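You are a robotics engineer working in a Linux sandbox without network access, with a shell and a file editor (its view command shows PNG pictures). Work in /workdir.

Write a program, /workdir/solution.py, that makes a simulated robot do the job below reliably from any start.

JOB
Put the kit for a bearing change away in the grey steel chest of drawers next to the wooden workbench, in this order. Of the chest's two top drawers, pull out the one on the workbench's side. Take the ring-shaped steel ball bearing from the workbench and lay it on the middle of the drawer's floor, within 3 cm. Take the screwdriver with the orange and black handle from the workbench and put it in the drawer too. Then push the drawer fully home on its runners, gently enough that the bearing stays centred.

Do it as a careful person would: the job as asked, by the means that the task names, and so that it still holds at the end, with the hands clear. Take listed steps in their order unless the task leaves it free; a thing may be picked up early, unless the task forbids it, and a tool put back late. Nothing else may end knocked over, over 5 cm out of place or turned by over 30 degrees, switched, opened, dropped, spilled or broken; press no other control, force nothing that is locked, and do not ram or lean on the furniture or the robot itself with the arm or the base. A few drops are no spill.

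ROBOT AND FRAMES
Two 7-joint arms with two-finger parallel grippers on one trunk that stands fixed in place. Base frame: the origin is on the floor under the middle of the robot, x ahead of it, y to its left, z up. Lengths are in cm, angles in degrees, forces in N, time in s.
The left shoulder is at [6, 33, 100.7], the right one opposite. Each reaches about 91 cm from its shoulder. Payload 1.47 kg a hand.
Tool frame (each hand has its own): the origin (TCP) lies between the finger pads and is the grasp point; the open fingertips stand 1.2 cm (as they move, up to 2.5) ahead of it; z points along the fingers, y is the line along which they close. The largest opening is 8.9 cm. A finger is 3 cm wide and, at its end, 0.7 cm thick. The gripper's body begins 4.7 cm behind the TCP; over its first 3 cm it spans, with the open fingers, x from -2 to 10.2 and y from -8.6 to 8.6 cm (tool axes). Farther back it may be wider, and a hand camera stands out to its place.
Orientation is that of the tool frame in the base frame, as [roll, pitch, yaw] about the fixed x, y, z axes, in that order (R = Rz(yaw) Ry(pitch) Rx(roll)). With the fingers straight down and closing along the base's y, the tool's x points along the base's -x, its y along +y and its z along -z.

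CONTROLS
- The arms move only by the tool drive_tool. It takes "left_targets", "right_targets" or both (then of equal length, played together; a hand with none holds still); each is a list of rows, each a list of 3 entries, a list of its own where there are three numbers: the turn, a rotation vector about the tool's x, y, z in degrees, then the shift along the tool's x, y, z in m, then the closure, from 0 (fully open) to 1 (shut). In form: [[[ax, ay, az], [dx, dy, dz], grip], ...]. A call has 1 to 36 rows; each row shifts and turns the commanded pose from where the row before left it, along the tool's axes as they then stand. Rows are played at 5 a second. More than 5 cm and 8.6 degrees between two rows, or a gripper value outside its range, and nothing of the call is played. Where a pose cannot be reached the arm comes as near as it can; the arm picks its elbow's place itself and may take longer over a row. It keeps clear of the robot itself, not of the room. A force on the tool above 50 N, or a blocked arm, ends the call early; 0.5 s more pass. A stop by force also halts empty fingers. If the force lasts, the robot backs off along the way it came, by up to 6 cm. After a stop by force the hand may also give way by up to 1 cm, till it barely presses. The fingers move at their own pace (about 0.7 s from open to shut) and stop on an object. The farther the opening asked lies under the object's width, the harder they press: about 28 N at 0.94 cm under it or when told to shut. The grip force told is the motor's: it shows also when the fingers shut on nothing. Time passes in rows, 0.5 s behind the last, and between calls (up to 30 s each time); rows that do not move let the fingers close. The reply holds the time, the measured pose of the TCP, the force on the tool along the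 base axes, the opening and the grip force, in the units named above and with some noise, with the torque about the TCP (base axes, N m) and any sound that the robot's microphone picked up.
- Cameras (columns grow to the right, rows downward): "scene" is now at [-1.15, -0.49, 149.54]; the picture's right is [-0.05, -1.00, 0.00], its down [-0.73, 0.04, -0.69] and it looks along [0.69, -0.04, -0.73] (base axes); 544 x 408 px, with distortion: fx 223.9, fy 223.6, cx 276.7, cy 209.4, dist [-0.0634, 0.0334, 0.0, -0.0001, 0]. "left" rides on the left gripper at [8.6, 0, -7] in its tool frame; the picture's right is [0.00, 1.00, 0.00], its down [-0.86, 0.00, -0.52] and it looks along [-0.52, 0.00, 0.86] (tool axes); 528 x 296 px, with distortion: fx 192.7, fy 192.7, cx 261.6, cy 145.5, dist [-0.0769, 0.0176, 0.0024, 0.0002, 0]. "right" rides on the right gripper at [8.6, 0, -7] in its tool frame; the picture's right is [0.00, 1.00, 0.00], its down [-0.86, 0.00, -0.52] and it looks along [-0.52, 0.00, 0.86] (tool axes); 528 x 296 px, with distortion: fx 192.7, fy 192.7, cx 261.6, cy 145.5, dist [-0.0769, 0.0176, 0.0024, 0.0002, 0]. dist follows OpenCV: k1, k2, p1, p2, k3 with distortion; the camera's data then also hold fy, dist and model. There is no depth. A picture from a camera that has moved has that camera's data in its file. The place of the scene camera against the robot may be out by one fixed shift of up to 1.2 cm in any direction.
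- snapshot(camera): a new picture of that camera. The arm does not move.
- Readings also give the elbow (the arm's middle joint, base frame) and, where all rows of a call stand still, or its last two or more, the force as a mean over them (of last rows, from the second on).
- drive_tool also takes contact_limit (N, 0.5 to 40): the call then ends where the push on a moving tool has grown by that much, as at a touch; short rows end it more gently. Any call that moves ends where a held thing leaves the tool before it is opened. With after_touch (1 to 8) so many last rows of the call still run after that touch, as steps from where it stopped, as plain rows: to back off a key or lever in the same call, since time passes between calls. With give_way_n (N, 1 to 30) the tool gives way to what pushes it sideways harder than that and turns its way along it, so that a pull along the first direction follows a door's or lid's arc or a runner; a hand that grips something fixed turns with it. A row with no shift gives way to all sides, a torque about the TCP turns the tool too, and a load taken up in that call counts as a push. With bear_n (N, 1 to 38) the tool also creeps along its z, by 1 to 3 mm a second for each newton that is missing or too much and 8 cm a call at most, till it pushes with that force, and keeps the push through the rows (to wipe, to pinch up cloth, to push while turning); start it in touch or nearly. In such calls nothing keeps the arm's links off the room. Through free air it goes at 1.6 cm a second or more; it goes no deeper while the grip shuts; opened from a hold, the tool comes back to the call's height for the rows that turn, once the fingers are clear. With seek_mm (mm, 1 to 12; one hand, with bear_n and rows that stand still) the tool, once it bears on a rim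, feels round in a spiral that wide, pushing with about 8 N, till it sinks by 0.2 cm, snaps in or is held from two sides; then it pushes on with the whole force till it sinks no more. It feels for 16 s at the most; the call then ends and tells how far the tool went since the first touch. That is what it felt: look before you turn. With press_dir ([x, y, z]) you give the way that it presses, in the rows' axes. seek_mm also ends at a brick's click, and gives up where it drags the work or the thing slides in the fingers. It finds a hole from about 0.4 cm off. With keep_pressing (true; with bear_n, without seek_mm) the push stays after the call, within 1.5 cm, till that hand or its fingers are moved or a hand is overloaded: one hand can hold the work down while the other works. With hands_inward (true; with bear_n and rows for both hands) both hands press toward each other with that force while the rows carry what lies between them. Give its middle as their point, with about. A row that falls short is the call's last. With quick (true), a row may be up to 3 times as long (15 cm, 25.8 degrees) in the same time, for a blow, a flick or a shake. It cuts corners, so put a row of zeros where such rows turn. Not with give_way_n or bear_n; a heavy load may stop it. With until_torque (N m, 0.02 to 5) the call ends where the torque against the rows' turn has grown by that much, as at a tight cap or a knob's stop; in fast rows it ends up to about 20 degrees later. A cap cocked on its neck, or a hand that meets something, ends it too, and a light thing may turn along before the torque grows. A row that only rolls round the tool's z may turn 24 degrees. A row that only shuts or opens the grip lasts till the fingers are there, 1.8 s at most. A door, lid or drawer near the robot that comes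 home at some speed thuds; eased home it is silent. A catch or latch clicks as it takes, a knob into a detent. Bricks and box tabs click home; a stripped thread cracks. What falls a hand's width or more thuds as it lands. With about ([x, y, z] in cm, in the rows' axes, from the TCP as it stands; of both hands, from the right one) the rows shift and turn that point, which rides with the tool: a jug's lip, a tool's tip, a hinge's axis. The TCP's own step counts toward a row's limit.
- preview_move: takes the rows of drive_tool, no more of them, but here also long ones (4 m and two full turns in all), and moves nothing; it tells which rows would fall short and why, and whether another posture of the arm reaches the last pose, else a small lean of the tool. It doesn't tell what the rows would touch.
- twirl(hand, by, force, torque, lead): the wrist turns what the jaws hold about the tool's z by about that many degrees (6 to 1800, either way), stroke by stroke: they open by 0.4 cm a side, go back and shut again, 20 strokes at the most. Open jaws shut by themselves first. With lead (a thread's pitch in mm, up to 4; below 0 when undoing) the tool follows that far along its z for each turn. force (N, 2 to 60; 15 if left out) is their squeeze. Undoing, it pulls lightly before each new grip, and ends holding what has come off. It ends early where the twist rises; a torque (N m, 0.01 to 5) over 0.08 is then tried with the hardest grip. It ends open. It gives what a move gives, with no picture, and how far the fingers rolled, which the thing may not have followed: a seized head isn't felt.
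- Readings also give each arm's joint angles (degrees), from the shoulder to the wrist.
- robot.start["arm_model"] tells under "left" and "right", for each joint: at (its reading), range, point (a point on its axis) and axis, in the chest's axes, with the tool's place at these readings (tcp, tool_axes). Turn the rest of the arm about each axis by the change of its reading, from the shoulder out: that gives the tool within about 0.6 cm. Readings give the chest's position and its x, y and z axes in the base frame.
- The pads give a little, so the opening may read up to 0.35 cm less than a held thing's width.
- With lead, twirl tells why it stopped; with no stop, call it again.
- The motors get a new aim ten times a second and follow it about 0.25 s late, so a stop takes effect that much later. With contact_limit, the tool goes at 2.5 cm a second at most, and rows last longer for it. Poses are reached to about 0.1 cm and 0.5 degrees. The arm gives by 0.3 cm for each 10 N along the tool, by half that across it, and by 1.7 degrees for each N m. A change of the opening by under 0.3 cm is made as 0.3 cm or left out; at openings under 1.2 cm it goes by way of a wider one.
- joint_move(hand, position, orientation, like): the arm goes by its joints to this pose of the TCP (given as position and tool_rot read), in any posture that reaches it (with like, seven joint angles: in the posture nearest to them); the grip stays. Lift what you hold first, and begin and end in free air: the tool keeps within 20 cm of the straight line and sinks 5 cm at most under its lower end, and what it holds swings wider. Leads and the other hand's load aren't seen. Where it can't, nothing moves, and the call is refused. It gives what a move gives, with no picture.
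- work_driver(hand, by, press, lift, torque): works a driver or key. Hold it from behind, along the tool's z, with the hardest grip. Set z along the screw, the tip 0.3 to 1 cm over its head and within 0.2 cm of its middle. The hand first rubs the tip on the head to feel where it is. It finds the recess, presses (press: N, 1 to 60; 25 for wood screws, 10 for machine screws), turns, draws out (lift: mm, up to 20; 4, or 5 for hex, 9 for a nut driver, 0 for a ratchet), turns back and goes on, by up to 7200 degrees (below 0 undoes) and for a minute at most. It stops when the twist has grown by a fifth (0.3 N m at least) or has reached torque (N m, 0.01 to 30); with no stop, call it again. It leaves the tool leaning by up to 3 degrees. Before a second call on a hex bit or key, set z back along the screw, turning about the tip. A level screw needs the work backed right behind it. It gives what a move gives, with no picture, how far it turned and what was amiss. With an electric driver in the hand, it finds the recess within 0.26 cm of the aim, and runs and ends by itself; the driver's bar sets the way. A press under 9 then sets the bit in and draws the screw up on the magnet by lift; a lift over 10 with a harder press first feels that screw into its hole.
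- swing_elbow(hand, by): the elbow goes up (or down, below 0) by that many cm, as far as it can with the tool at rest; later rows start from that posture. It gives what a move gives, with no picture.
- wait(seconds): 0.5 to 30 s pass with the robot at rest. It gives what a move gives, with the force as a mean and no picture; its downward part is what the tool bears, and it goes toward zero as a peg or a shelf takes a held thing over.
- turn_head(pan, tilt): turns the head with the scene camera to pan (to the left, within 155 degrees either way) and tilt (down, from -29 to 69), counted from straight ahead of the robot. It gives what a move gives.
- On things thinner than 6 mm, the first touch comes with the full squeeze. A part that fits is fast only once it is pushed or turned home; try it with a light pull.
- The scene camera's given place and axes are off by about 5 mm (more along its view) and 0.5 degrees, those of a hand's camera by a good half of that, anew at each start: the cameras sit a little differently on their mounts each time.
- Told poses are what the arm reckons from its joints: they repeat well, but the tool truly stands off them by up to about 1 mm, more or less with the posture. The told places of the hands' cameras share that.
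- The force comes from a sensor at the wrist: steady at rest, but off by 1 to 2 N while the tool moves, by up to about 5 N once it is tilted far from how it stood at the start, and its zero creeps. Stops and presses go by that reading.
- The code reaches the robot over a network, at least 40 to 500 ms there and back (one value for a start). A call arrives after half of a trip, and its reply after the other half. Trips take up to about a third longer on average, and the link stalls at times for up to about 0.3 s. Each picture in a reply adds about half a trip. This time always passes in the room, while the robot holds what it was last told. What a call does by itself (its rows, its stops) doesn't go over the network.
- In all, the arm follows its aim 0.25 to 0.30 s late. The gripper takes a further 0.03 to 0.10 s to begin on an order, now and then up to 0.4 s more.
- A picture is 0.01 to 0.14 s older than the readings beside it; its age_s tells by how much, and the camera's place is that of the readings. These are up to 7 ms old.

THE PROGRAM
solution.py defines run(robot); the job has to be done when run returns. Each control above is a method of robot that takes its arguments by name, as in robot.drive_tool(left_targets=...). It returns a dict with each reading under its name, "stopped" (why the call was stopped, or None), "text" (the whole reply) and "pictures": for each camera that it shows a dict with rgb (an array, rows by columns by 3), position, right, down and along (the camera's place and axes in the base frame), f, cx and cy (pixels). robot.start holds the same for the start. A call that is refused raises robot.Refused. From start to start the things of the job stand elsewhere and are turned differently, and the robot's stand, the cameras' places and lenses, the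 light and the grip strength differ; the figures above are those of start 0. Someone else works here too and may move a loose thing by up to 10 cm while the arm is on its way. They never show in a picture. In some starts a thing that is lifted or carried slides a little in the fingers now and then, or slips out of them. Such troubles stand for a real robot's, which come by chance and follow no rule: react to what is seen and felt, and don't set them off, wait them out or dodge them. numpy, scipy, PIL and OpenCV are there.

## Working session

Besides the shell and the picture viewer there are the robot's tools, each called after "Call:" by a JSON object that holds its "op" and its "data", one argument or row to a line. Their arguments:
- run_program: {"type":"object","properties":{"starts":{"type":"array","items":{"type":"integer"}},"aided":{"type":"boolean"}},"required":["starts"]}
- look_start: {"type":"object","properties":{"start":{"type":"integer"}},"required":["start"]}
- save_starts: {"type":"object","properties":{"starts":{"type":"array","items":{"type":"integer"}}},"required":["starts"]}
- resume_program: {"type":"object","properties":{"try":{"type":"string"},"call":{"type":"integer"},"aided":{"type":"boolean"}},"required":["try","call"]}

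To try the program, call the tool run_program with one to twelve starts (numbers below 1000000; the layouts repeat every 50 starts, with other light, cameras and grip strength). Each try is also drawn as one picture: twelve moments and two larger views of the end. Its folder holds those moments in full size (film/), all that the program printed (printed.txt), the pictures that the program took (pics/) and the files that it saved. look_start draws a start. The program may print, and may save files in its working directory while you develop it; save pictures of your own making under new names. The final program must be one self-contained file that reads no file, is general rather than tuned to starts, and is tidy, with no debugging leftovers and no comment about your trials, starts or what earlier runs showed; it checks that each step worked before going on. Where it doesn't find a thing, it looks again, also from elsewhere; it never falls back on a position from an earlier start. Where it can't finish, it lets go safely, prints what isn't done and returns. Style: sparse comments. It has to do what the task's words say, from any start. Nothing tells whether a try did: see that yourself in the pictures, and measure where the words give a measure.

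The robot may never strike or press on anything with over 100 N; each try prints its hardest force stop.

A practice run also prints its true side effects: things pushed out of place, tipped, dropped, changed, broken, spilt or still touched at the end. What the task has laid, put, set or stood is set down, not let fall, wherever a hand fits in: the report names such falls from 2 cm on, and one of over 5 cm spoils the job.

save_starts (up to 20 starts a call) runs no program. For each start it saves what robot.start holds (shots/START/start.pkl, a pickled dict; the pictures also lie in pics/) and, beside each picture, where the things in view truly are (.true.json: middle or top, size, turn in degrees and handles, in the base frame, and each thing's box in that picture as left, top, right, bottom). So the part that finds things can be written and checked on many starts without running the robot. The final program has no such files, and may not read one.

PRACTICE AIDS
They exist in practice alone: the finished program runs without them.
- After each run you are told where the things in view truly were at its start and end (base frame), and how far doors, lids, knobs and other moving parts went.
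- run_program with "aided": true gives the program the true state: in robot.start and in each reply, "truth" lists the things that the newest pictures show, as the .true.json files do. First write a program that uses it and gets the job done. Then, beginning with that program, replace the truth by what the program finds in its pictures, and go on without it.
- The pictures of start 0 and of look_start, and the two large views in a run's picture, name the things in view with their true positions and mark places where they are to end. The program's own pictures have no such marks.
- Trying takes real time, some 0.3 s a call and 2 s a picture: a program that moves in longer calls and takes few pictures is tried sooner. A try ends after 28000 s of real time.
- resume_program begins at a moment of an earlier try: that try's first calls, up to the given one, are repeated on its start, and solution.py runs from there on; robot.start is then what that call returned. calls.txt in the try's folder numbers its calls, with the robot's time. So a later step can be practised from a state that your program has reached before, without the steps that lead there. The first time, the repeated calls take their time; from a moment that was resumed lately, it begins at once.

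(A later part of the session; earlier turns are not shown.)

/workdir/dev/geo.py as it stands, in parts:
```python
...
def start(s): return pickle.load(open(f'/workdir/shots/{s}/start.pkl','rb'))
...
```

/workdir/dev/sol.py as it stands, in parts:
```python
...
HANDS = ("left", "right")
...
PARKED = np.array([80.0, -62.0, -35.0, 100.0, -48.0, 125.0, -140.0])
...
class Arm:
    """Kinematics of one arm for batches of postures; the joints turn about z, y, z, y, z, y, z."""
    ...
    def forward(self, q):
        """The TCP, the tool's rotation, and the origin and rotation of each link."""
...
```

```bash
cd /workdir && cat src/f_job.py
```

```text
# ---------------------------------------------------------------- driving the robot

class Body:
    """The robot's latest readings and the moves that the job is made of."""

    def __init__(self, robot):
        self.robot = robot
        self.readings = dict(robot.start)
        self.arms = {hand: Arm(robot.start, hand) for hand in HANDS}
        self.aim = {hand: self.pose(hand) for hand in HANDS}
        self.closure = {hand: 1 - min(self.opening(hand) / MAX_OPENING, 1) for hand in HANDS}

    def call(self, control, **arguments):
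        reply = getattr(self.robot, control)(**arguments)
        self.readings.update(reply)
        return reply

    def pose(self, hand):
        r = Rotation.from_euler("xyz", self.readings[hand + "_tool_rot"], degrees=True).as_matrix()
        return np.array(self.readings[hand + "_position"], float), r

    def joints(self, hand):
        return np.array(self.readings[hand + "_joint angles"], float)

    def opening(self, hand):
        return self.readings[hand + "_grip_width"]

    def force(self, hand):
        return np.array(self.readings[hand + "_wrist_force"], float)

    def look(self, camera):
        data = self.call("snapshot", camera=camera)["pictures"][camera]
        return Picture(data, self.opening(camera) if camera in HANDS else None)

    def move(self, hand, poses, speed=20.0, touch=None, rest=0):
        """Straight moves through poses at this speed (cm/s); False if a touch or anything else ended them."""
        (p, r), rows = self.aim[hand], []
        for goal, goal_r in poses:
            swing = Rotation.from_matrix(r.T @ goal_r).as_rotvec(degrees=True)
            steps = 1 + int(max(np.linalg.norm(goal - p) / (speed / 5), np.linalg.norm(swing) / 8.4))
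            step = Rotation.from_rotvec(swing / steps, degrees=True).as_matrix()
            for _ in range(steps):
                rows.append([(swing / steps).tolist(), (r.T @ (goal - p) / steps / 100).tolist(), self.closure[hand]])
                r = r @ step
            p = goal
        rows += [[[0.0] * 3, [0.0] * 3, self.closure[hand]]] * rest
        limit = {} if touch is None else {"contact_limit": touch}
        for k in range(0, len(rows), 36):
            if self.call("drive_tool", **{hand + "_targets": rows[k:k + 36]}, **limit)["stopped"]:
                self.aim[hand] = self.pose(hand)
                return False
        arrived = np.linalg.norm(self.pose(hand)[0] - p) < 2.0
        self.aim[hand] = (p, r) if arrived else self.pose(hand)
        return arrived

    def shift(self, hand, by, **how):
        p, r = self.aim[hand]
        return self.move(hand, [(p + by, r)], **how)

    def grip(self, hand, opening):
        self.closure[hand] = float(np.clip(1 - opening / MAX_OPENING, 0, 1))
        self.move(hand, [], rest=3)

    def take_posture(self, hand, q):
        p, r = self.arms[hand].forward(q)[:2]
        try:
            self.call("joint_move", hand=hand, position=p.tolist(), like=q.tolist(),
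                      orientation=Rotation.from_matrix(r).as_euler("xyz", degrees=True).tolist())
        except self.robot.Refused:
            return False
        arrived = np.linalg.norm(self.pose(hand)[0] - p) < 2.0
        self.aim[hand] = (p, r) if arrived else self.pose(hand)
        return arrived and np.abs(self.joints(hand) - q).max() < 25


# ---------------------------------------------------------------- the job

HANDLE_OPENING = 2.9
HEAD_VIEWS = ((0, 50), (-20, 48), (22, 58), (0, 68), (-40, 50), (45, 50), (0, 35))


class Job:
    def __init__(self, robot):
        self.body = Body(robot)
        self.site = None
        self.home = {hand: self.body.joints(hand) for hand in HANDS}
        self.way_out = {hand: [] for hand in HANDS}
        self.held = {}
        self.sighted, self.stowed = {}, {}
        self.label_offset = 0.0

    # -- getting about

    def planner(self, hand, opening, low=None, clutter=None):
        return Planner(hand, self.body.arms, PARKED, self.site, opening, low, clutter)

    def withdraw(self, hand):
        """Back along the way the hand came in, and up to where it may swing freely."""
        way, self.way_out[hand] = self.way_out[hand], []
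        if way:
            self.body.move(hand, way)
        rise = ENTRY_HEIGHT - self.body.pose(hand)[0][2]
        if rise > 1.5:
            self.body.shift(hand, rise * UP, touch=None if way else 15)

    def swing_to(self, hand, q):
        self.withdraw(hand)
        here = self.body.joints(hand)
        if np.abs(here - q).max() < 2:
            return
        raised = (here + q) / 2 + [0, -15, 0, -10, 0, 10, 0]
        ways = [[q], [raised, q], [self.home[hand], q]]
        if self.site is not None:
            planner = self.planner(hand, MAX_OPENING, finger_spheres(MAX_OPENING))
            ways.sort(key=lambda way: -min(planner.sweep([here] + way), 3))
        for way in ways:
            if all(self.body.take_posture(hand, posture) for posture in way):
                return
        raise Trouble(f"the {hand} arm cannot get into position")

    def park(self, *hands):
        for hand in hands or HANDS:
            self.swing_to(hand, PARKED)

    def enter(self, plan):
        self.park(HANDS[1 - HANDS.index(plan.hand)])
        self.swing_to(plan.hand, plan.first)

    def go_down(self, hand, poses, **how):
        """Moves on along a route and remembers the way back."""
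        for pose in poses:
            self.way_out[hand].insert(0, self.body.aim[hand])
            if not self.body.move(hand, [pose], **how):
                return False
        return True

    # -- looking

    def head_pictures(self):
        self.park()
        for pan, tilt in HEAD_VIEWS:
            self.body.call("turn_head", pan=pan, tilt=tilt)
            self.body.call("wait", seconds=0.5)
            yield self.body.look("scene")

    def hand_picture(self, place, facings, leans=(0,)):
        """A picture from whichever hand can best hold its camera at this place; None if neither can."""
        routes = [[(place, downward(facing, lean))] for facing in facings for lean in leans]
        costs = [0.02 * abs(wrap(facing - facings[0])) + 0.02 * abs(lean) for facing in facings for lean in leans]
        plans = [plan for hand in HANDS for plan in self.planner(hand, MAX_OPENING, finger_spheres(MAX_OPENING))
                 .from_anywhere(routes, costs, self.body.joints(hand))[:1]]
        if not plans:
            return None
        plan = max(plans, key=lambda plan: plan.score)
        self.enter(plan)
        self.body.grip(plan.hand, MAX_OPENING)
        return self.body.look(plan.hand)

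    def survey(self):
        for picture in self.head_pictures():
            self.site = next(filter(None, (Site.beside_bench(picture, front) for front in find_chest(picture))), None)
            if self.site is not None:
                break
        else:
            raise Trouble("the chest of drawers next to the workbench was not found")
        site = self.site
        for kit in (BEARING, SCREWDRIVER):
            self.sighted[kit] = self.spot(kit, picture, [BENCH_TOP]), picture
        for depth, across in ((-15, -10), (-17, 0), (-12, -18), (-20, -10)):
            near = self.hand_picture(site.at(depth, across, ENTRY_HEIGHT), site.yaw + np.array([180, 160, 200, 140, 220]))
            front = near and refine_chest(near, site.pose())
            if front is not None:
                site.set_pose(front)
                self.label_offset = label_travel(picture, site) or 0.0
                return
        raise Trouble("the drawer's front was not made out from close by")

    def spot(self, kit, picture, heights, near=None, radius=16.0):
        """The best sighting of the thing on these surfaces, or None."""
        found = []
        for height in heights:
            if near is None:
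                grid = level_grid((0, -100), (110, 100), height, 0.3)
            else:
                grid = level_grid(near - radius, near + radius, height, 0.2)
            inside = self.site.on_surface(grid, height, -1.5) & np.isfinite(picture.sample(picture.light, grid))
            inside &= np.min([np.linalg.norm(grid - arm.shoulder, axis=-1) for arm in self.body.arms.values()], 0) < 95
            found.append(kit.find(picture, grid, inside) if inside.any() else None)
        return max(filter(None, found), key=lambda sighting: sighting.score, default=None)

    def search(self, kit):
        """Looks everywhere with the head, then with the hands; gives the sighting and its picture."""
        site = self.site

        def hand_pictures():
            spots = [site.at(10 - site.pulled, 0, ENTRY_HEIGHT)]
            spots += [site.at(site.bench_front + depth, site.bench_edge + across, ENTRY_HEIGHT + 9)
                      for across in (12, 40) for depth in (12, 35)]
            for place in spots:
                yield self.hand_picture(place, site.yaw + np.arange(180, 540, 30), (0, 15, -15))

        for pictures in (self.head_pictures(), hand_pictures()):
            for picture in filter(None, pictures):
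                sighting = self.spot(kit, picture, [BENCH_TOP, FLOOR_HEIGHT, CHEST_TOP, PLATE_TOP])
                if sighting:
                    return sighting, picture
        raise Trouble(f"the {kit.name} was not found")

    def drawer_travel_seen(self):
        self.park()
        for pan, tilt in ((20, 58), (0, 50), (35, 65)):
            self.body.call("turn_head", pan=pan, tilt=tilt)
            self.body.call("wait", seconds=0.5)
            travel = label_travel(self.body.look("scene"), self.site)
            if travel is not None:
                return travel - self.label_offset
        return None

    # -- the drawer

    def plan_slide(self, goal):
        """A hand and a grip on the handle with which the drawer can be slid to `goal`."""
        site = self.site
        styles = [(tilt, lean, flip) for tilt in (40, 48) for lean in range(-30, 31, 10) for flip in (1, -1)]
        costs = [0.05 * (tilt - 40) + 0.015 * abs(lean) for tilt, lean, _ in styles]
        routes = [handle_approach(site, site.pulled, style) + handle_approach(site, goal, style)[::-1] for style in styles]
        now, site.pulled = site.pulled, 0.0
        plans = [plan for hand in HANDS for plan in self.planner(hand, HANDLE_OPENING).from_anywhere(
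            routes, costs, self.body.joints(hand), key=3 if goal > now else 4)[:1]]
        site.pulled = now
        plan = max(plans, key=lambda plan: plan.score, default=None)
        return plan and plan._replace(tag=styles[plan.tag])

    def take_handle(self, plan):
        body, site, hand = self.body, self.site, plan.hand
        self.enter(plan)
        body.grip(hand, HANDLE_OPENING)
        if not self.go_down(hand, plan.route[1:3]):
            return False
        p, r = plan.route[3]
        if site.pulled == 0:
            # The upper fingertip feels for the shut drawer's face, which fixes its depth.
            if self.go_down(hand, [(p - 1.2 * r[:, 2], r)], touch=6) and not body.move(
                    hand, [(p + 2.2 * r[:, 2], r)], speed=1.0, touch=4):
                toward = np.abs(site.inward @ r)
                corner = toward @ [1.5, HANDLE_OPENING / 2 + 0.7, tip_length(HANDLE_OPENING)]
                error = site.local(body.pose(hand)[0])[0] + corner
                if abs(error) < 1.1:
                    site.origin = site.origin + error * site.inward
            body.move(hand, [handle_pose(site, 0, *plan.tag)], speed=2.5)
        else:
            self.go_down(hand, [(p, r)], touch=8)
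        body.grip(hand, 0)
        return self.holds_bar(hand)

    def holds_bar(self, hand):
        return abs(self.body.opening(hand) - BAR_DIAMETER) < 0.45

    def let_go_of_handle(self, hand, style):
        self.body.move(hand, [self.body.pose(hand)]) if np.linalg.norm(self.body.force(hand)) > 60 else None
        self.body.grip(hand, HANDLE_OPENING)
        self.way_out[hand] = handle_approach(self.site, self.site.pulled, style)[-2::-1]
        self.withdraw(hand)

    def slide(self, hand, by, speed, idle):
        """Moves the held drawer outward by so much; gives way across the runners. False if the hold is lost."""
        body, site = self.body, self.site
        start = body.pose(hand)[0]
        side_force = (body.force(hand) - idle) @ site.benchward
        relief = 0.015 * side_force * site.benchward if abs(side_force) > 5 else 0
        free = body.shift(hand, relief - by * site.inward, speed=speed)
        if self.holds_bar(hand):
            site.pulled += (start - body.pose(hand)[0]) @ site.inward
        return free and self.holds_bar(hand)

    def open_drawer(self):
        body, site = self.body, self.site
        for _ in range(4):
            goal = site.room_to_pull()
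            while (plan := self.plan_slide(goal)) is None:
                goal -= 1.0
                if goal < FLOOR_MIDDLE - 3:
                    raise Trouble("no arm can pull the drawer out")
            hand, idle = plan.hand, None
            if self.take_handle(plan):
                idle = body.force(hand)
                free = site.pulled > 0 or self.slide(hand, 2.5, 1.5, idle)
                while free and goal - site.pulled > 0.3:
                    left = goal - site.pulled
                    free = self.slide(hand, left if left < 3 else min(left - 2, 8), 2.5 if left < 3 else 7.0, idle)
            self.let_go_of_handle(hand, plan.tag)
            seen = self.drawer_travel_seen()
            print('DBG open', hand, plan.tag, round(plan.score, 1), 'goal', round(goal, 1), 'pulled', round(site.pulled, 2), 'seen', seen)
            if seen is not None and abs(seen - site.pulled) > 2.5:
                site.pulled = seen if seen > 1.5 else 0.0
            if site.pulled > goal - 2:
                return
        raise Trouble("the drawer did not come out")

    def close_drawer(self):
        body, site = self.body, self.site
        for _ in range(4):
            plan = self.plan_slide(0.0)
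            if plan is None:
                raise Trouble("no arm can push the drawer home")
            hand, home = plan.hand, False
            if self.take_handle(plan):
                idle, free = body.force(hand), True
                while free and site.pulled > 3:
                    free = self.slide(hand, -min(site.pulled - 2.5, 8), 5.0, idle)
                free = free and self.slide(hand, -site.pulled, 1.2, idle)
                for _ in range(12):
                    push = (idle - body.force(hand)) @ site.inward
                    print('DBG push', round(push, 1), round(site.pulled, 2))
                    home = free and site.pulled < 0.2 and push > 12
                    if home or not free or push > 40:
                        break
                    free = self.slide(hand, -0.15, 1.0, idle)
                body.shift(hand, -0.015 * max(push - 3, 0) * site.inward, speed=2.0)
            self.let_go_of_handle(hand, plan.tag)
            seen = self.drawer_travel_seen()
            print('DBG close', hand, plan.tag, round(plan.score, 1), 'pulled', round(site.pulled, 2), 'seen', seen, home)
            if home and (seen is None or seen < 1.5):
                return
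            if seen is not None and abs(seen - site.pulled) > 2.5:
                site.pulled = max(seen, 0.1)
        raise Trouble("the drawer did not go fully home")

    # -- the kit

    def clutter_round(self, kit, sighting, picture):
        if sighting.place[2] == BENCH_TOP:
            return bench_clutter(picture, self.site, kit.outline(sighting.place, sighting.yaw))
        return self.drawer_clutter(kit)

    def drawer_clutter(self, kit):
        others = [other.outline(s.place, s.yaw) for other, s in self.stowed.items() if other is not kit]
        return Clutter(np.vstack(others) if others else [], FLOOR_HEIGHT + TOOLS_HEIGHT)

    def pick_routes(self, kit, hand, style, sighting):
        yaws = np.arange(0, 360, 15.0) if kit.is_round else [sighting.yaw]
        shoulder = self.body.arms[hand].shoulder
        choices = [(yaw, roll) for yaw in yaws for roll in kit.rolls]
        routes = [approach(kit.grasp(sighting.place, yaw, style, roll), shoulder, ENTRY_HEIGHT) for yaw, roll in choices]
        return routes, np.array([0.0015 * style.lean ** 2 + 0.008 * roll ** 2 for _, roll in choices])

    def place_routes(self, kit, hand, style, targets):
        shoulder = self.body.arms[hand].shoulder
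        choices = [(target, roll, follow) for target in targets for roll in kit.rolls[:1] for follow in (1.0, 0.6)]
        routes = [approach(kit.grasp(target.place, target.yaw, style, roll), shoulder, CARRY_HEIGHT, follow)
                  for target, roll, follow in choices]
        return routes, np.array([target.cost + 0.005 * roll ** 2 for target, roll, _ in choices])

    def carrier(self, kit, hand, style, clutter):
        return self.planner(hand, kit.opening, np.vstack([finger_spheres(kit.opening), kit.held_spheres(style)]), clutter)

    def plan_carry(self, kit, hand, style, q, placings, clutter):
        """Straight moves from the posture q that end with one of the placings."""
        start = self.body.arms[hand].forward(q)[:2]
        lifted = start[0] - start[1][:, 2] / -start[1][2, 2] * min(max(CARRY_HEIGHT - start[0][2], 0), 10)
        risen = lifted + max(CARRY_HEIGHT - lifted[2], 0) * UP
        choices = [(route, cost, long_way) for route, cost in placings for long_way in (0, 1)]
        routes = [[start, (lifted, start[1])] + carry_route((risen, start[1]), route, self.site, long_way)
                  for route, _, long_way in choices]
        costs = [cost + 0.15 * sum(Rotation.from_matrix(a[1].T @ b[1]).magnitude() for a, b in zip(route, route[1:]))
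                 for route, (_, cost, _) in zip(routes, choices)]
        return next(iter(self.carrier(kit, hand, style, clutter).from_here(q, routes, np.array(costs))), None)

    def plan_transfer(self, kit, sighting, clutter, targets, target_clutter):
        """The best hand and style to take the thing and put it on one of the targets: (pick, style, placings)."""
        options = []
        for hand in HANDS:
            picker = self.planner(hand, kit.opening, finger_spheres(kit.opening), clutter)
            for style in kit.styles:
                picks = picker.from_anywhere(*self.pick_routes(kit, hand, style, sighting), self.body.joints(hand))
                if picks and targets:
                    options.append((picks, style))
        best, best_score = None, -np.inf
        for picks, style in sorted(options, key=lambda option: -option[0][0].score):
            hand = picks[0].hand
            if picks[0].score - 0.5 < best_score:
                break
            routes, costs = self.place_routes(kit, hand, style, targets)
            places = self.carrier(kit, hand, style, target_clutter).from_anywhere(routes, costs, picks[0].last, tries=300)
            if not places or picks[0].score + places[0].score + 0.5 < best_score:
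                continue
            placings = [(routes[k], costs[k]) for k in list(dict.fromkeys(plan.tag for plan in places))[:12]]
            tried = []
            for pick in picks:
                if len(tried) == 4 or pick.score + places[0].score + 0.5 < best_score:
                    break
                if all(np.abs(pick.last - q).max() > 35 for q in tried):
                    tried.append(pick.last)
                    carry = self.plan_carry(kit, hand, style, pick.last, placings, target_clutter)
                    score = pick.score + (carry.score if carry else places[0].score - 5)
                    if score > best_score:
                        best, best_score = (pick, style, placings, places[0], carry), score
        return best, best_score

    def take(self, kit, sighting, pick, style):
        """Goes for the thing, looking twice more on the way. Gives None when it is held, else where to try next."""
        body, hand = self.body, pick.hand
        self.enter(pick)
        body.grip(hand, kit.opening)
        route = pick.route
        rotation = route[-1][1]
        roll = np.degrees(np.arcsin(-rotation[2, 1]))
        for stage in (1, 2):
            if not self.go_down(hand, [route[stage]], rest=2):
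                return None, None
            picture = body.look(hand)
            seen = self.spot(kit, picture, [sighting.place[2]], sighting.place)
            print('DBG look', kit.name, stage, seen)
            if seen is None:
                return None, None
            if kit.is_round:
                seen = seen._replace(yaw=azimuth(rotation[:, 0]))
            elif np.linalg.norm(seen.place - sighting.place) < 3 and abs(wrap(seen.yaw - sighting.yaw)) > 160:
                seen = seen._replace(yaw=seen.yaw + 180)
            if np.linalg.norm(seen.place - sighting.place) > (4.5, 2.0)[stage - 1]:
                return seen, picture
            sighting = seen
            route = approach(kit.grasp(seen.place, seen.yaw, style, roll), body.arms[hand].shoulder, ENTRY_HEIGHT)
            planner = self.planner(hand, kit.opening, finger_spheres(kit.opening))
            if not planner.from_here(body.joints(hand), [[body.aim[hand]] + route[2:]], np.zeros(1)):
                return seen, picture
        body.move(hand, [route[2]], speed=8)
        if not self.go_down(hand, [route[3]], touch=5) and body.pose(hand)[0][2] > route[3][0][2] + 0.4:
            print('DBG touched', body.pose(hand)[0] - route[3][0])
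            return None, None
        body.grip(hand, 0)
        print('DBG grip', body.opening(hand), body.force(hand))
        if not kit.is_held(body.opening(hand)):
            body.grip(hand, kit.opening)
            return None, None
        self.held[hand] = kit
        return sighting, picture

    def put_down(self, kit, hand, descent):
        """Lowers the held thing along the last poses of a route until it rests, and lets go. False if it was lost."""
        body = self.body
        p, r = descent[-1]
        self.way_out[hand] = descent[-2::-1]
        if not body.move(hand, [(p + 1.2 * UP, r)], touch=8) and not kit.is_held(body.opening(hand)):
            return False
        for limit in (4, 10):
            body.move(hand, [(p - 1.0 * UP, r)], speed=1.5, touch=limit)
            if body.pose(hand)[0][2] < p[2] + 0.8:
                break
        print('DBG set', body.pose(hand)[0] - p, body.opening(hand), body.force(hand))
        kept = kit.is_held(body.opening(hand))
        body.grip(hand, kit.opening)
        del self.held[hand]
        return kept

    def carry(self, kit, hand, style, placings, fallback, clutter):
        """Takes the held thing to one of the placings; gives the last poses of the way, or None if it slipped out."""
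        body = self.body
        plan = self.plan_carry(kit, hand, style, body.joints(hand), placings, clutter)
        print('DBG carry', plan and round(plan.score, 1))
        if plan is None:
            self.swing_to(hand, fallback.first)
            plan = fallback
        self.way_out[hand] = []
        arrived = body.move(hand, plan.route[1:-3], speed=18)
        if arrived and kit.is_held(body.opening(hand)):
            self.way_out[hand] = plan.route[-3:-5:-1]
            arrived = body.move(hand, plan.route[-3:-1], speed=15)
        if not kit.is_held(body.opening(hand)):
            print('DBG lost', body.readings['text'][:300])
            del self.held[hand]
            return None
        if not arrived:
            raise Trouble(f"the way with the {kit.name} is blocked")
        return plan.route[-4:]

    def stow(self, kit):
        body, site = self.body, self.site
        sighting, picture = self.sighted[kit]
        for _ in range(10):
            if sighting is None:
                sighting, picture = self.search(kit)
            clutter, taken = self.clutter_round(kit, sighting, picture), self.drawer_clutter(kit)
            transfer, score = self.plan_transfer(kit, sighting, clutter, drawer_targets(kit, site, taken), taken)
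            into_drawer = transfer is not None
            if not into_drawer:
                taken = clutter
                transfer, score = self.plan_transfer(kit, sighting, clutter, bench_targets(kit, site, clutter), clutter)
                if transfer is None:
                    raise Trouble(f"the {kit.name} lies out of reach")
            pick, style, placings, fallback, _ = transfer
            hand = pick.hand
            print('DBG plan', kit.name, sighting, hand, style, into_drawer, round(pick.score, 1), round(score, 1))
            sighting, picture = self.take(kit, sighting, pick, style)
            if hand not in self.held:
                continue
            sighting = None
            descent = self.carry(kit, hand, style, placings, fallback, taken)
            if descent is None or not self.put_down(kit, hand, descent):
                continue
            body.move(hand, self.way_out[hand][:2], speed=10, rest=2)
            self.way_out[hand] = self.way_out[hand][2:]
            picture = body.look(hand)
            height = FLOOR_HEIGHT if into_drawer else BENCH_TOP
            sighting = self.spot(kit, picture, [height], descent[-1][0])
            print('DBG placed', sighting, site.floor_middle())
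            if sighting is None:
                sighting, picture = self.search(kit)
            if self.is_stowed(kit, sighting):
                self.stowed[kit] = sighting
                return
        raise Trouble(f"the {kit.name} could not be put in its place")

    def is_stowed(self, kit, sighting):
        if sighting.place[2] != FLOOR_HEIGHT:
            return False
        return kit is not BEARING or np.linalg.norm(sighting.place - self.site.floor_middle()) < 1.6

    def let_go(self):
        for hand in HANDS:
            self.withdraw(hand)


def run(robot):
    job = Job(robot)
    steps = [("find the drawer", job.survey), ("pull the drawer out", job.open_drawer),
             ("lay the bearing on the middle of its floor", lambda: job.stow(BEARING)),
             ("put the screwdriver in", lambda: job.stow(SCREWDRIVER)), ("push the drawer home", job.close_drawer)]
    for k, (_, step) in enumerate(steps):
        try:
            step()
        except (Trouble, robot.Refused) as reason:
            print(f"Stopped: {reason}. Not done: {'; '.join(name for name, _ in steps[k:])}.")
            job.let_go()
            return
    print("Done: the bearing and the screwdriver are in the drawer, and it is shut.")
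```

```bash
cd /workdir && cat dev/geo.py dev/t_plan.py dev/t_things.py dev/t_chest.py; cat runs/007_start0/printed.txt | head -50; ls runs/007_start0 runs/007_start0/*
```

```text
import numpy as np, cv2, pickle, json
from scipy.spatial.transform import Rotation as Rot
class Cam:
    def __init__(s,p):
        s.rgb=p.get('rgb'); s.o=np.array(p['position'],float)
        s.R=np.array([p['right'],p['down'],p['along']],float)
        s.K=np.array([[p['f'],0,p['cx']],[0,p.get('fy',p['f']),p['cy']],[0,0,1]]); s.d=np.array(p.get('dist',[0]*5),float)
    def project(s,P):
        P=np.asarray(P,float); c=(P-s.o)@s.R.T
        z=np.maximum(c[...,2],1e-3); x=c[...,0]/z; y=c[...,1]/z; r2=x*x+y*y
        k1,k2,p1,p2,k3=s.d; g=1+r2*(k1+r2*(k2+r2*k3))
        u=x*g+2*p1*x*y+p2*(r2+2*x*x); v=y*g+p1*(r2+2*y*y)+2*p2*x*y
        out=np.stack([u*s.K[0,0]+s.K[0,2],v*s.K[1,1]+s.K[1,2]],-1)
        out[(c[...,2]<1)|(r2>4)]=-1e4
        return out
    def ray(s,uv):
        n=cv2.undistortPointsIter(np.array(uv,float).reshape(-1,1,2),s.K,s.d,None,None,(3,50,1e-9)).reshape(-1,2)
        d=np.c_[n,np.ones(len(n))]@s.R
        return d/np.linalg.norm(d,axis=1,keepdims=True)
    def plane(s,uv,ax,val):
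        d=s.ray(uv); return s.o+d*((val-s.o[ax])/d[:,ax])[:,None]
    def ortho(s,o,a,b,na,nb,res):
        i,j=np.mgrid[0:int(nb/res),0:int(na/res)]
        P=np.array(o,float)+j[...,None]*res*np.array(a,float)+i[...,None]*res*np.array(b,float)
        m=s.project(P).astype(np.float32)
        return cv2.remap(s.rgb,m[...,0],m[...,1],cv2.INTER_CUBIC)
def start(s): return pickle.load(open(f'/workdir/shots/{s}/start.pkl','rb'))
def loadpic(png):
    p=json.load(open(png[:-4]+'.json')); p['rgb']=cv2.imread(png)[:,:,::-1].copy(); return p
def save(n,im): cv2.imwrite(n,np.ascontiguousarray(im[:,:,::-1]))
def grid(im,res,a0,da,b0,db,step=5):
    im=im.copy(); H,W=im.shape[:2]
    for v in range(-200,200,step):
        j=int(round((v-a0)*da/res)); i=int(round((v-b0)*db/res))
        if 0<=j<W:
            im[::6,j]=(255,255,0); cv2.putText(im,str(v),(j+1,10),0,0.33,(255,0,255),1)
        if 0<=i<H:
            im[i,::6]=(255,255,0); cv2.putText(im,str(v),(0,i-1),0,0.33,(255,0,255),1)
    return im
from sol import *; from geo import start,pickle
from t_chest import true_pose,T
import time,sys
np.set_printoptions(precision=0,suppress=True,linewidth=200)
class R:
    Refused=Exception
    def __init__(s,n): s.start=start(n)
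def setup(s):
    j=Job(R(s)); j.site=site=Site(true_pose(s),-1); site.bench_front=-25.5; site.bench_edge=26.5
    for h in HANDS: j.body.readings[h+'_joint angles']=PARKED
    return j,site
def plan_all(s,db=(0,0),dw=(0,0),dy=0):
    j,site=setup(s); t=time.time(); goal=site.room_to_pull()
    while (p:=j.plan_slide(goal)) is None and goal>15: goal-=1
    out=f'{s:2d} pull {goal:.1f} '+(f'{p.hand[0]} {p.tag} {p.score:.1f}' if p else 'NONE'); site.pulled=goal
    for kit,pl,yaw in((BEARING,np.add(T[s]['ball bearing']['centre'][:2],db),0),(SCREWDRIVER,np.add(T[s]['cross screwdriver']['handles'][0][:2],dw),T[s]['cross screwdriver']['yaw']+dy)):
        sg=Sighting(np.array([*pl,90.]),yaw,1); taken=j.drawer_clutter(kit)
        tr,sc=j.plan_transfer(kit,sg,None,drawer_targets(kit,site,taken),taken)
        if tr is None:
            cl=Clutter([],93); tr,sc=j.plan_transfer(kit,sg,None,bench_targets(kit,site,cl),cl); out+=' RELAY'
        if tr is None: out+=' | NONE'
        else:
            pick,style,_,pl0,carry=tr; r=pick.route[-1][1]
            out+=f' | {pick.hand[0]} {tuple(style)} roll {np.degrees(np.arcsin(-r[2,1])):.0f} pick {pick.score:.1f} place {pl0.score:.1f} carry {carry and round(carry.score,1)}'
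            if carry and kit is SCREWDRIVER: out+=f' at {site.local(carry.route[-1][0])[:2]+[goal,0]} {wrap(azimuth(carry.route[-1][1][:,0])-style.flip-site.yaw):.0f}'
        j.stowed[BEARING]=Sighting(site.floor_middle(),0,1)
    print(out,f'{time.time()-t:.0f}s',flush=True)
if __name__=='__main__':
    for s in map(int,sys.argv[1:]): plan_all(s)
from sol import *; from geo import start,pickle,json
import time,sys
np.set_printoptions(precision=1,suppress=True,linewidth=160)
T=pickle.load(open('truth.pkl','rb'))
from t_chest import true_pose
for s in range(50):
    st=start(s); out=f'{s:2d}'; tp=true_pose(s); ax=heading(tp[2]); lf=heading(tp[2]+90); t=time.time()
    for cam in('scene','right'):
        pic=Picture(st['pictures'][cam],None if cam=='scene' else 8.87)
        g=level_grid((15,-90),(110,30),90,0.3); a=(g-[tp[0],tp[1],0])@ax; l=(g-[tp[0],tp[1],0])@lf
        inside=(a>-28)&(a<50)&(l<-46)&(np.linalg.norm(g-[6,-33,100],axis=-1)<95)
        b=find_bearing(pic,g,inside); w=find_screwdriver(pic,g,inside)
        tb=T[s]['ball bearing']['centre']; tw=T[s]['cross screwdriver']
        out+=' | B '+(f"{np.linalg.norm(b.place[:2]-tb[:2]):4.1f} {b.score:.2f}" if b else '---------')
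        out+=' S '+(f"{np.linalg.norm(w.place[:2]-tw['handles'][0][:2]):4.1f} {wrap(w.yaw-tw['yaw']):4.0f} {w.score:.2f}" if w else '--------------')
    print(out,f'{time.time()-t:.1f}s')
from sol import *; from geo import start,pickle
import time
np.set_printoptions(precision=2,suppress=True,linewidth=160)
T=pickle.load(open('truth.pkl','rb'))
def true_pose(s):
    d=T[s%50]['spares chest pull wheel drawer']; ax=-unit(d['axis']); yaw=azimuth(ax)
    p=np.array(d['handles'][0])+3.4*ax+20.5*heading(yaw+90); return np.array([p[0],p[1],yaw])
if __name__=='__main__':
  for s in range(50):
    st=start(s); t=time.time(); pic=Picture(st['pictures']['scene']); p=find_chest(pic); tp=true_pose(s)
    out=f"{s} {time.time()-t:.1f}s "+(f"{p-tp} {label_contrast(pic,p,.6).sum():.2f}" if p is not None else f'None {fit_chest(pic,tp,(.9,.6))[1]}')
    pl=Picture(st['pictures']['left'],8.87); q,c=fit_chest(pl,tp if p is None else p,(1.0,.5,.25))
    print(out,'| hand',q-tp,c)
left t 3.8 at [ 29.95  59.96 119.96] err [-0.05 -0.04 -0.04] 0.3 F [0.0, -0.6, 0.4] w 8.87 q [74.6, -67.0, -36.7, 87.8, -56.2, 138.7, -170.1] el [2.31, 58.3, 115.98] stop None
right t 8.3 at [36.02 15.01 94.95] err [ 0.02  0.01 -0.05] 0.2 F [-0.4, 1.0, -1.3] w 2.89 q [58.2, 3.7, 2.1, 127.8, -68.8, 22.6, -157.6] el [9.59, -26.79, 129.59] stop None
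right t 9.9 at [42.23 21.14 80.15] err [0.06 0.03 0.11] 0.2 F [0.0, 1.3, -1.8] w 2.89 q [60.9, 35.1, -4.8, 105.7, -92.0, 16.7, -133.2] el [16.71, -14.8, 121.72] stop None
right t 13.2 at [45.74 23.19 75.39] err [-0.18 -0.04 -0.19] 0.3 F [-0.5, 0.9, -1.4] w 2.89 q [58.5, 46.6, -5.0, 94.2, -93.7, 14.5, -132.8] el [19.38, -11.98, 117.0] stop None
>> drive_tool t: 14.8
left_position: [29.95, 59.96, 119.96]
left_tool_rot: [-180.0, 0.1, 180.0]
left_wrist_force: [0.0, 0.2, -0.2]
left_torque: [-0.03, -0.01, 0.01]
left_grip_width: 8.87
left_gripper_force: 0.1
left_joint angles: [74.5, -67.0, -36.6, 88.0, -56.3, 138.7, -170.2]
left_elbow: [2.31, 58.21, 115.99]
right_position: [45.92, 23.22, 75.61]
right_tool_rot: [-138.4, 14.9, -76.6]
right_wrist_force: [-0.2, 2.6, -1.5]
right_torque: [0.01, -0.16, 0.21]
right_grip_width: 0.95
right_gripper_force: 28.1
right_joint angles: [58.3, 46.6, -4.8, 94.1, -92.7, 14.6, -134.1]
right_elbow: [19.5, -12.12, 116.98]
right joints allow a turn about the tool's z of: [310.0, -40.0]
chest position: [-0.01, 0.01, 100.7]
chest axes: [[1.0, 0.0, 0.0], [0.0, 1.0, -0.0001], [0.0, 0.0001, 1.0]]
head pan, tilt: [20.1, 62.0] []
right t 14.8 at [45.92 23.22 75.61] err [ 0.   -0.01  0.03] 0.4 F [-0.2, 2.6, -1.5] w 0.95 q [58.3, 46.6, -4.8, 94.1, -92.7, 14.6, -134.1] el [19.5, -12.12, 116.98] stop None
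>> wait t: 15.9
left_position: [29.95, 59.96, 119.96]
left_tool_rot: [-180.0, 0.1, 180.0]
left_wrist_force: [-0.1, 0.3, -0.2]
left_mean force: [0.0, 0.26, -0.19]
left_torque: [-0.04, -0.01, 0.01]
left_grip_width: 8.87
left_gripper_force: 0.0
left_joint angles: [74.5, -67.0, -36.6, 88.0, -56.3, 138.7, -170.2]
left_elbow: [2.31, 58.21, 115.99]
right_position: [45.92, 23.22, 75.61]
right_tool_rot: [-138.4, 14.9, -76.6]
right_wrist_force: [-1.0, 3.3, -1.5]
right_mean force: [-0.75, 2.81, -1.54]
right_torque: [-0.26, -0.14, 0.09]
right_grip_width: 0.95
right_gripper_force: 28.1
right_joint angles: [58.3, 46.6, -4.8, 94.1, -92.7, 14.6, -134.0]
right_elbow: [19.5, -12.12, 116.98]
chest position: [-0.01, 0.01, 100.7]
chest axes: [[1.0, 0.0, 0.0], [0.0, 1.0, -0.0001], [0.0, 0.0001, 1.0]]
head pan, tilt: [20.1, 62.0] []
right t 17.4 at [45.84 23.23 75.59] err [0.92 0.   0.01] 0.3 F [10.0, 8.7, -1.6] w 0.99 q [58.7, 46.5, -5.1, 94.2, -93.7, 14.9, -132.6] el [19.3, -12.01, 117.1] stop None
right t 19.2 at [42.27 23.22 75.6 ] err [-0.65 -0.01  0.02] 0.3 F [2.3, 3.6, -1.5] w 0.99 q [61.8, 43.6, -4.5, 98.7, -95.4, 17.6, -128.5] el [17.71, -12.02, 118.3] stop None
runs/007_start0/calls.txt
runs/007_start0/film.png
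runs/007_start0/printed.txt
runs/007_start0/solution.py

runs/007_start0:
calls.txt
film
film.png
pics
printed.txt
solution.py

runs/007_start0/film:
00_0s.png
01_8s.png
02_13s.png
03_19s.png
04_24s.png
05_30s.png
06_30s.png
07_37s.png
08_37s.png
09_43s.png
10_49s.png
11_49s.png

runs/007_start0/pics:
000_left.json
000_left.png
000_right.json
000_right.png
000_scene.json
000_scene.png
005_right.json
005_right.png
007_right.json
007_right.png
009_right.json
009_right.png
013_right.json
013_right.png
030_scene.json
030_scene.png
035_scene.json
035_scene.png
037_left.json
037_left.png
039_left.json
039_left.png
042_left.json
042_left.png
045_left.json
045_left.png
```

View /workdir/start0/pics/000_scene.png

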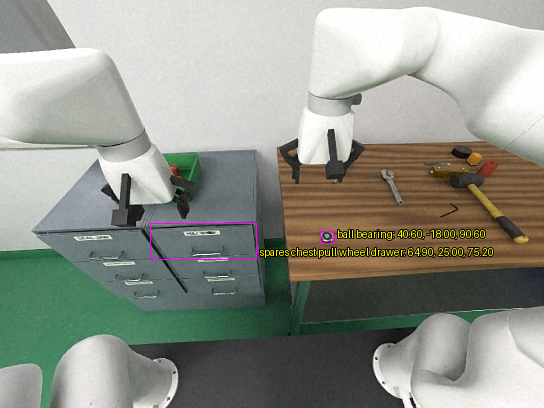

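```bash
cd /workdir/dev && export OMP_NUM_THREADS=1 OPENBLAS_NUM_THREADS=1 && cat > t_park.py <<'EOF'
from sol import *; from geo import start
np.set_printoptions(precision=1,suppress=True,linewidth=200)
st=start(0); arms={h:Arm(st,h) for h in HANDS}
print(arms['right'].limits.T, arms['left'].limits.T)
for q in ([74.8,-66.9,-36.5,87.8,-56.5,138.9,-170.1],[63.9,-77.5,-18.7,100.6,-39.3,150.4,-155.7],PARKED,[50.8, -14.4, -12.8, 96.1, -3.2, 98.0, -142.1],[0,-20,0,60,0,80,0],[-20,-20,0,70,0,90,-90],[-10,-30,0,65,0,95,-90],[0,-30,0,65,0,95,-90]):
    for h in HANDS:
        p,r,pl,_=arms[h].forward(np.array(q,float))
        print(h,q,p,Rotation.from_matrix(r).as_euler('xyz',degrees=True),'elbow',pl[3],'wrist',pl[4])
EOF
python3 t_park.py; python3 - <<'EOF'
import pickle,numpy as np
T=pickle.load(open('/workdir/dev/truth.pkl','rb'))
import pprint
pprint.pprint(T[0])
for s in range(50):
    st=pickle.load(open(f'/workdir/shots/{s}/start.pkl','rb'))
    d=T[s]['spares chest pull wheel drawer']
    print(s,np.round(d['handles'][0][:2],1),d.get('yaw'),'B',np.round(T[s]['ball bearing']['centre'][:2],1),'S',np.round(T[s]['cross screwdriver']['handles'][0][:2],1),T[s]['cross screwdriver']['yaw'], st['right_position'],st['left_position'])
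EOF
```

```text
[[-175. -116. -175.   -3. -175.  -95. -175.]
 [ 175.  118.  175.  181.  175.  178.  175.]] [[-175. -116. -175.   -3. -175.  -95. -175.]
 [ 175.  118.  175.  181.  175.  178.  175.]]
left [74.8, -66.9, -36.5, 87.8, -56.5, 138.9, -170.1] [ 30.  60. 120.] [179.9   0.  180. ] elbow [  2.4  58.2 116.1] wrist [ 22.5  61.2 144.7]
right [74.8, -66.9, -36.5, 87.8, -56.5, 138.9, -170.1] [ 30. -60. 120.] [-179.9    0.  -180. ] elbow [  2.4 -58.2 116.1] wrist [ 22.5 -61.2 144.7]
left [63.9, -77.5, -18.7, 100.6, -39.3, 150.4, -155.7] [ 15.  55. 120.] [ 180.   -0. -180.] elbow [ -4.6  58.5 111.9] wrist [  8.1  58.1 144.6]
right [63.9, -77.5, -18.7, 100.6, -39.3, 150.4, -155.7] [ 15.  -55.  119.9] [-180.   -0.  180.] elbow [ -4.6 -58.5 111.9] wrist [  8.1 -58.1 144.6]
left [  80.  -62.  -35.  100.  -48.  125. -140.] [ 36.1  46.2 120.5] [ 178.5    6.9 -169. ] elbow [  4.8  57.  118.3] wrist [ 26.7  48.7 144.4]
right [  80.  -62.  -35.  100.  -48.  125. -140.] [ 36.1 -46.2 120.5] [-178.5    6.9  169. ] elbow [  4.8 -57.  118.2] wrist [ 26.7 -48.7 144.4]
left [50.8, -14.4, -12.8, 96.1, -3.2, 98.0, -142.1] [ 37.6  11.  118.1] [180.  -0. 180.] elbow [  5.4  35.5 130.4] wrist [ 31.6  15.7 142.8]
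right [50.8, -14.4, -12.8, 96.1, -3.2, 98.0, -142.1] [ 37.6 -11.  118.1] [-180.   -0. -180.] elbow [  5.4 -35.5 130.3] wrist [ 31.6 -15.7 142.8]
left [0, -20, 0, 60, 0, 80, 0] [ 42.2  33.  155.5] [180. -60.   0.] elbow [  0.9  33.  130. ] wrist [ 17.   33.  161.2]
right [0, -20, 0, 60, 0, 80, 0] [ 42.2 -33.  155.5] [180. -60.   0.] elbow [  0.9 -33.  130. ] wrist [ 17.  -33.  161.2]
left [-20, -20, 0, 70, 0, 90, -90] [ 41.6  45.9 144. ] [-140.    0.  -70.] elbow [  1.2  31.3 130. ] wrist [ 21.2  38.5 158. ]
right [-20, -20, 0, 70, 0, 90, -90] [ 41.6 -45.9 144. ] [140.   0.  70.] elbow [  1.2 -31.3 130. ] wrist [ 21.2 -38.5 158. ]
left [-10, -30, 0, 65, 0, 95, -90] [ 32.6  37.7 151.2] [-130.    0.  -80.] elbow [ -4.   31.2 128.7] wrist [  9.1  33.6 161.2]
right [-10, -30, 0, 65, 0, 95, -90] [ 32.6 -37.7 151.2] [130.   0.  80.] elbow [ -4.  -31.2 128.7] wrist [  9.1 -33.6 161.2]
left [0, -30, 0, 65, 0, 95, -90] [ 33.   33.  151.2] [-130.    0.  -90.] elbow [ -4.1  33.  128.7] wrist [  9.2  33.  161.2]
right [0, -30, 0, 65, 0, 95, -90] [ 33.  -33.  151.2] [130.   0.  90.] elbow [ -4.1 -33.  128.7] wrist [  9.2 -33.  161.2]
{'ball bearing': {'box': [320, 231, 333, 243],
                  'centre': [40.6, -18.0, 90.6],
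                  'foot_top_z': [90.0, 91.2],
                  'name': 'ball bearing',
                  'size': [4.2, 4.2, 1.2],
                  'tilt': 0,
                  'yaw': 99.0},
 'cross screwdriver': {'centre': [74.6, -31.9, 91.5],
                       'foot_top_z': [90.0, 93.1],
                       'handles': [[79.2, -35.2, 91.5]],
                       'name': 'cross screwdriver',
                       'size': [20.4, 3.4, 3.1],
                       'tilt': 0,
                       'yaw': 144.0},
 'spares chest pull wheel drawer': {'axis': [-1.0, 0.0, 0.0],
                                    'box': [150, 223, 256, 259],
                                    'centre': [64.9, 25.0, 75.2],
                                    'handles': [[46.4, 25.0, 75.0]],
                                    'moves': 'slides',
                                    'name': 'spares chest pull wheel drawer',
                                    'now': 0.0,
                                    'shut_open': [0.0, 33.7]}}
0 [46.4 25. ] None B [ 40.6 -18. ] S [ 79.2 -35.2] 144.0 [37.57, -11.02, 118.1] [31.68, 23.06, 114.9]
1 [51.4 25. ] None B [ 41.8 -10.5] S [ 53.6 -29.2] 27.0 [37.51, -11.2, 115.56] [33.65, 20.07, 111.94]
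2 [51.4 20. ] None B [ 36.6 -14.1] S [ 50.6 -27.3] 7.0 [36.76, -13.43, 115.03] [38.16, 26.19, 111.65]
3 [46.4 30. ] None B [ 31.1 -20.2] S [ 58.4 -23.9] 134.0 [45.76, -6.92, 113.23] [29.13, 26.15, 118.31]
4 [46.4 25. ] None B [ 36.8 -12.2] S [ 65.  -27.5] 9.0 [38.0, -9.52, 111.43] [31.83, 22.73, 118.74]
5 [46.4 25. ] None B [ 58.3 -13.1] S [ 52.2 -26.5] -69.0 [37.3, -12.02, 114.4] [37.08, 27.71, 113.2]
6 [46.4 30. ] None B [35.6 -8.7] S [ 65.7 -37.9] -77.0 [31.84, -3.46, 113.64] [32.52, 21.75, 118.78]
7 [51.4 25. ] None B [62.3 -7.3] S [ 79.7 -26.2] 137.0 [31.8, -3.44, 114.82] [32.67, 21.62, 120.27]
8 [46.4 25. ] None B [ 39.8 -11.4] S [ 32.8 -27.5] -62.0 [38.39, -7.61, 113.3] [32.4, 22.0, 117.64]
9 [51.4 25. ] None B [ 50.6 -18.1] S [ 71.3 -26.8] 95.0 [38.72, -5.78, 111.74] [34.69, 18.16, 120.34]
10 [51.4 30. ] None B [57.7 -3.7] S [ 65.  -26.5] 36.0 [39.12, -1.03, 118.39] [37.94, 26.51, 117.48]
11 [51.4 25. ] None B [ 37.5 -19. ] S [ 48.  -31.5] 62.0 [38.12, -8.92, 114.14] [32.23, 22.33, 118.24]
12 [43.4 22.2] None B [ 66.5 -22.6] S [80.7 -6.6] 169.0 [37.68, -10.5, 113.15] [32.69, 21.52, 114.68]
13 [46.4 25. ] None B [ 53.9 -10.5] S [ 43.  -24.8] -48.0 [38.63, -6.31, 111.69] [32.33, 22.08, 118.03]
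14 [51.4 25. ] None B [43.  -7.6] S [ 60.  -27.4] 146.0 [38.11, -8.98, 121.17] [34.92, 30.4, 118.74]
15 [51.4 30. ] None B [ 65.1 -10.4] S [ 72.4 -21.9] 173.0 [38.46, -7.5, 120.89] [29.6, 25.65, 116.46]
16 [46.4 25. ] None B [ 45.1 -15.3] S [ 58.  -36.7] 59.0 [37.68, -10.43, 118.05] [33.52, 20.31, 114.63]
17 [46.4 30. ] None B [ 51.2 -12.6] S [ 36.4 -21.6] 0.0 [31.97, -1.28, 120.34] [33.82, 31.6, 115.82]
18 [51.4 25. ] None B [65.5 -9.7] S [ 66.6 -24.8] 155.0 [48.76, -8.58, 111.79] [40.82, 32.66, 111.34]
19 [51.4 20. ] None B [ 48.7 -14.6] S [ 49.1 -39. ] 113.0 [37.42, -11.49, 113.16] [33.84, 19.73, 117.91]
20 [51.4 20. ] None B [ 58.9 -30.5] S [ 69.1 -46.3] 92.0 [35.14, -17.21, 115.64] [36.93, 13.0, 114.96]
21 [51.4 25. ] None B [ 40.2 -26.7] S [ 52.6 -24.2] 52.0 [38.11, -9.05, 115.26] [34.83, 17.93, 110.93]
22 [66.4 25. ] None B [ 54.3 -18.8] S [ 68.7 -28.7] 180.0 [36.69, -13.62, 111.09] [33.85, 19.66, 117.18]
23 [46.4 25. ] None B [ 53.4 -11. ] S [ 39.6 -16.8] -149.0 [31.88, -3.2, 116.95] [28.85, 26.49, 118.63]
24 [46.4 30. ] None B [ 37.1 -12.2] S [ 51.4 -28.1] 90.0 [38.6, -6.43, 116.06] [36.92, 36.34, 115.06]
25 [51.4 20. ] None B [ 58.7 -27.3] S [ 76.9 -37.1] 145.0 [36.59, -13.91, 115.26] [35.64, 16.26, 112.27]
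26 [51.4 25. ] None B [ 57.2 -17.5] S [ 77.8 -17.1] -133.0 [38.81, -5.15, 111.55] [31.87, 22.84, 120.34]
27 [66.4 35. ] None B [65.4  2.4] S [ 54.7 -40.6] 78.0 [39.08, -1.56, 118.32] [29.21, 26.05, 117.32]
28 [46.4 25. ] None B [ 30.4 -12.5] S [ 59.7 -47.4] 51.0 [37.41, -11.37, 116.87] [34.11, 19.23, 111.67]
29 [51.4 25. ] None B [ 61.7 -12. ] S [ 53.1 -34.3] 68.0 [37.95, -9.42, 120.08] [32.92, 21.17, 118.04]
30 [46.4 30. ] None B [52.3 -8.5] S [63.3 -8.8] 22.0 [38.95, -3.93, 119.33] [24.53, 68.51, 114.74]
31 [46.4 30. ] None B [ 50.6 -15.7] S [ 39.  -24.7] 141.0 [49.56, -6.05, 111.15] [45.5, 43.74, 113.75]
32 [46.4 25. ] None B [ 59.6 -14.4] S [ 52.9 -40.1] 145.0 [51.82, -7.53, 110.85] [31.31, 23.57, 119.48]
33 [46.4 20. ] None B [ 53.8 -12.9] S [ 57.5 -28.2] -9.0 [37.98, -9.54, 117.89] [32.72, 21.48, 117.26]
34 [46.4 20. ] None B [ 36.7 -26.8] S [ 65.5 -24.4] 12.0 [36.04, -15.38, 113.5] [34.57, 18.5, 119.35]
35 [46.4 25. ] None B [34.5 -9.4] S [ 60.4 -37.1] 151.0 [38.16, -8.79, 116.1] [33.75, 19.9, 116.57]
36 [51.4 30. ] None B [ 38.6 -21.5] S [55.  -5.5] -26.0 [31.86, -2.72, 115.86] [39.41, 34.5, 118.99]
37 [51.4 20. ] None B [ 45.2 -20.9] S [ 62.5 -35.6] 150.0 [36.9, -12.95, 114.88] [33.19, 20.74, 121.09]
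38 [51.4 25. ] None B [43.  -9.9] S [ 67.  -16.2] 179.0 [38.15, -8.73, 120.48] [33.59, 20.13, 112.65]
39 [51.4 25. ] None B [43.2 -8.6] S [ 51.2 -15.7] -71.0 [46.05, -4.14, 113.12] [27.99, 66.44, 113.24]
40 [43.4 22.2] None B [ 65.  -21.7] S [ 69.7 -11.5] 85.0 [37.05, -12.7, 118.9] [34.01, 19.33, 121.42]
41 [46.4 20. ] None B [ 50.  -14.1] S [ 65.7 -34.1] 16.0 [36.69, -13.53, 115.34] [33.94, 19.63, 115.01]
42 [46.4 25. ] None B [ 56.9 -21.6] S [ 31.1 -31.6] 73.0 [38.72, -5.58, 112.55] [36.33, 28.71, 112.2]
43 [46.4 30. ] None B [ 57.1 -21. ] S [ 36.7 -33.9] 39.0 [38.64, -6.45, 120.76] [29.73, 25.43, 120.24]
44 [56.4 25. ] None B [ 47.5 -15.6] S [ 59.5 -35.2] 68.0 [37.62, -11.09, 117.01] [34.38, 18.75, 114.99]
45 [43.4 22.2] None B [ 67.  -21.9] S [81.9 -2.1] 74.0 [36.92, -13.07, 120.9] [32.44, 21.9, 116.01]
46 [56.4 25. ] None B [ 66.3 -26. ] S [ 55.1 -22.4] 118.0 [38.02, -9.63, 119.48] [34.89, 17.76, 120.06]
47 [56.4 25. ] None B [ 60.8 -22.2] S [ 67.3 -34. ] 177.0 [38.04, -9.31, 121.57] [38.15, 26.19, 112.06]
48 [51.4 25. ] None B [ 66.7 -27.1] S [ 51.6 -33.1] -147.0 [38.41, -7.68, 121.63] [39.69, 23.83, 114.18]
49 [56.4 25. ] None B [56.7 -7.6] S [ 62.1 -25.5] -107.0 [38.06, -9.38, 120.69] [32.8, 21.38, 114.49]
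```

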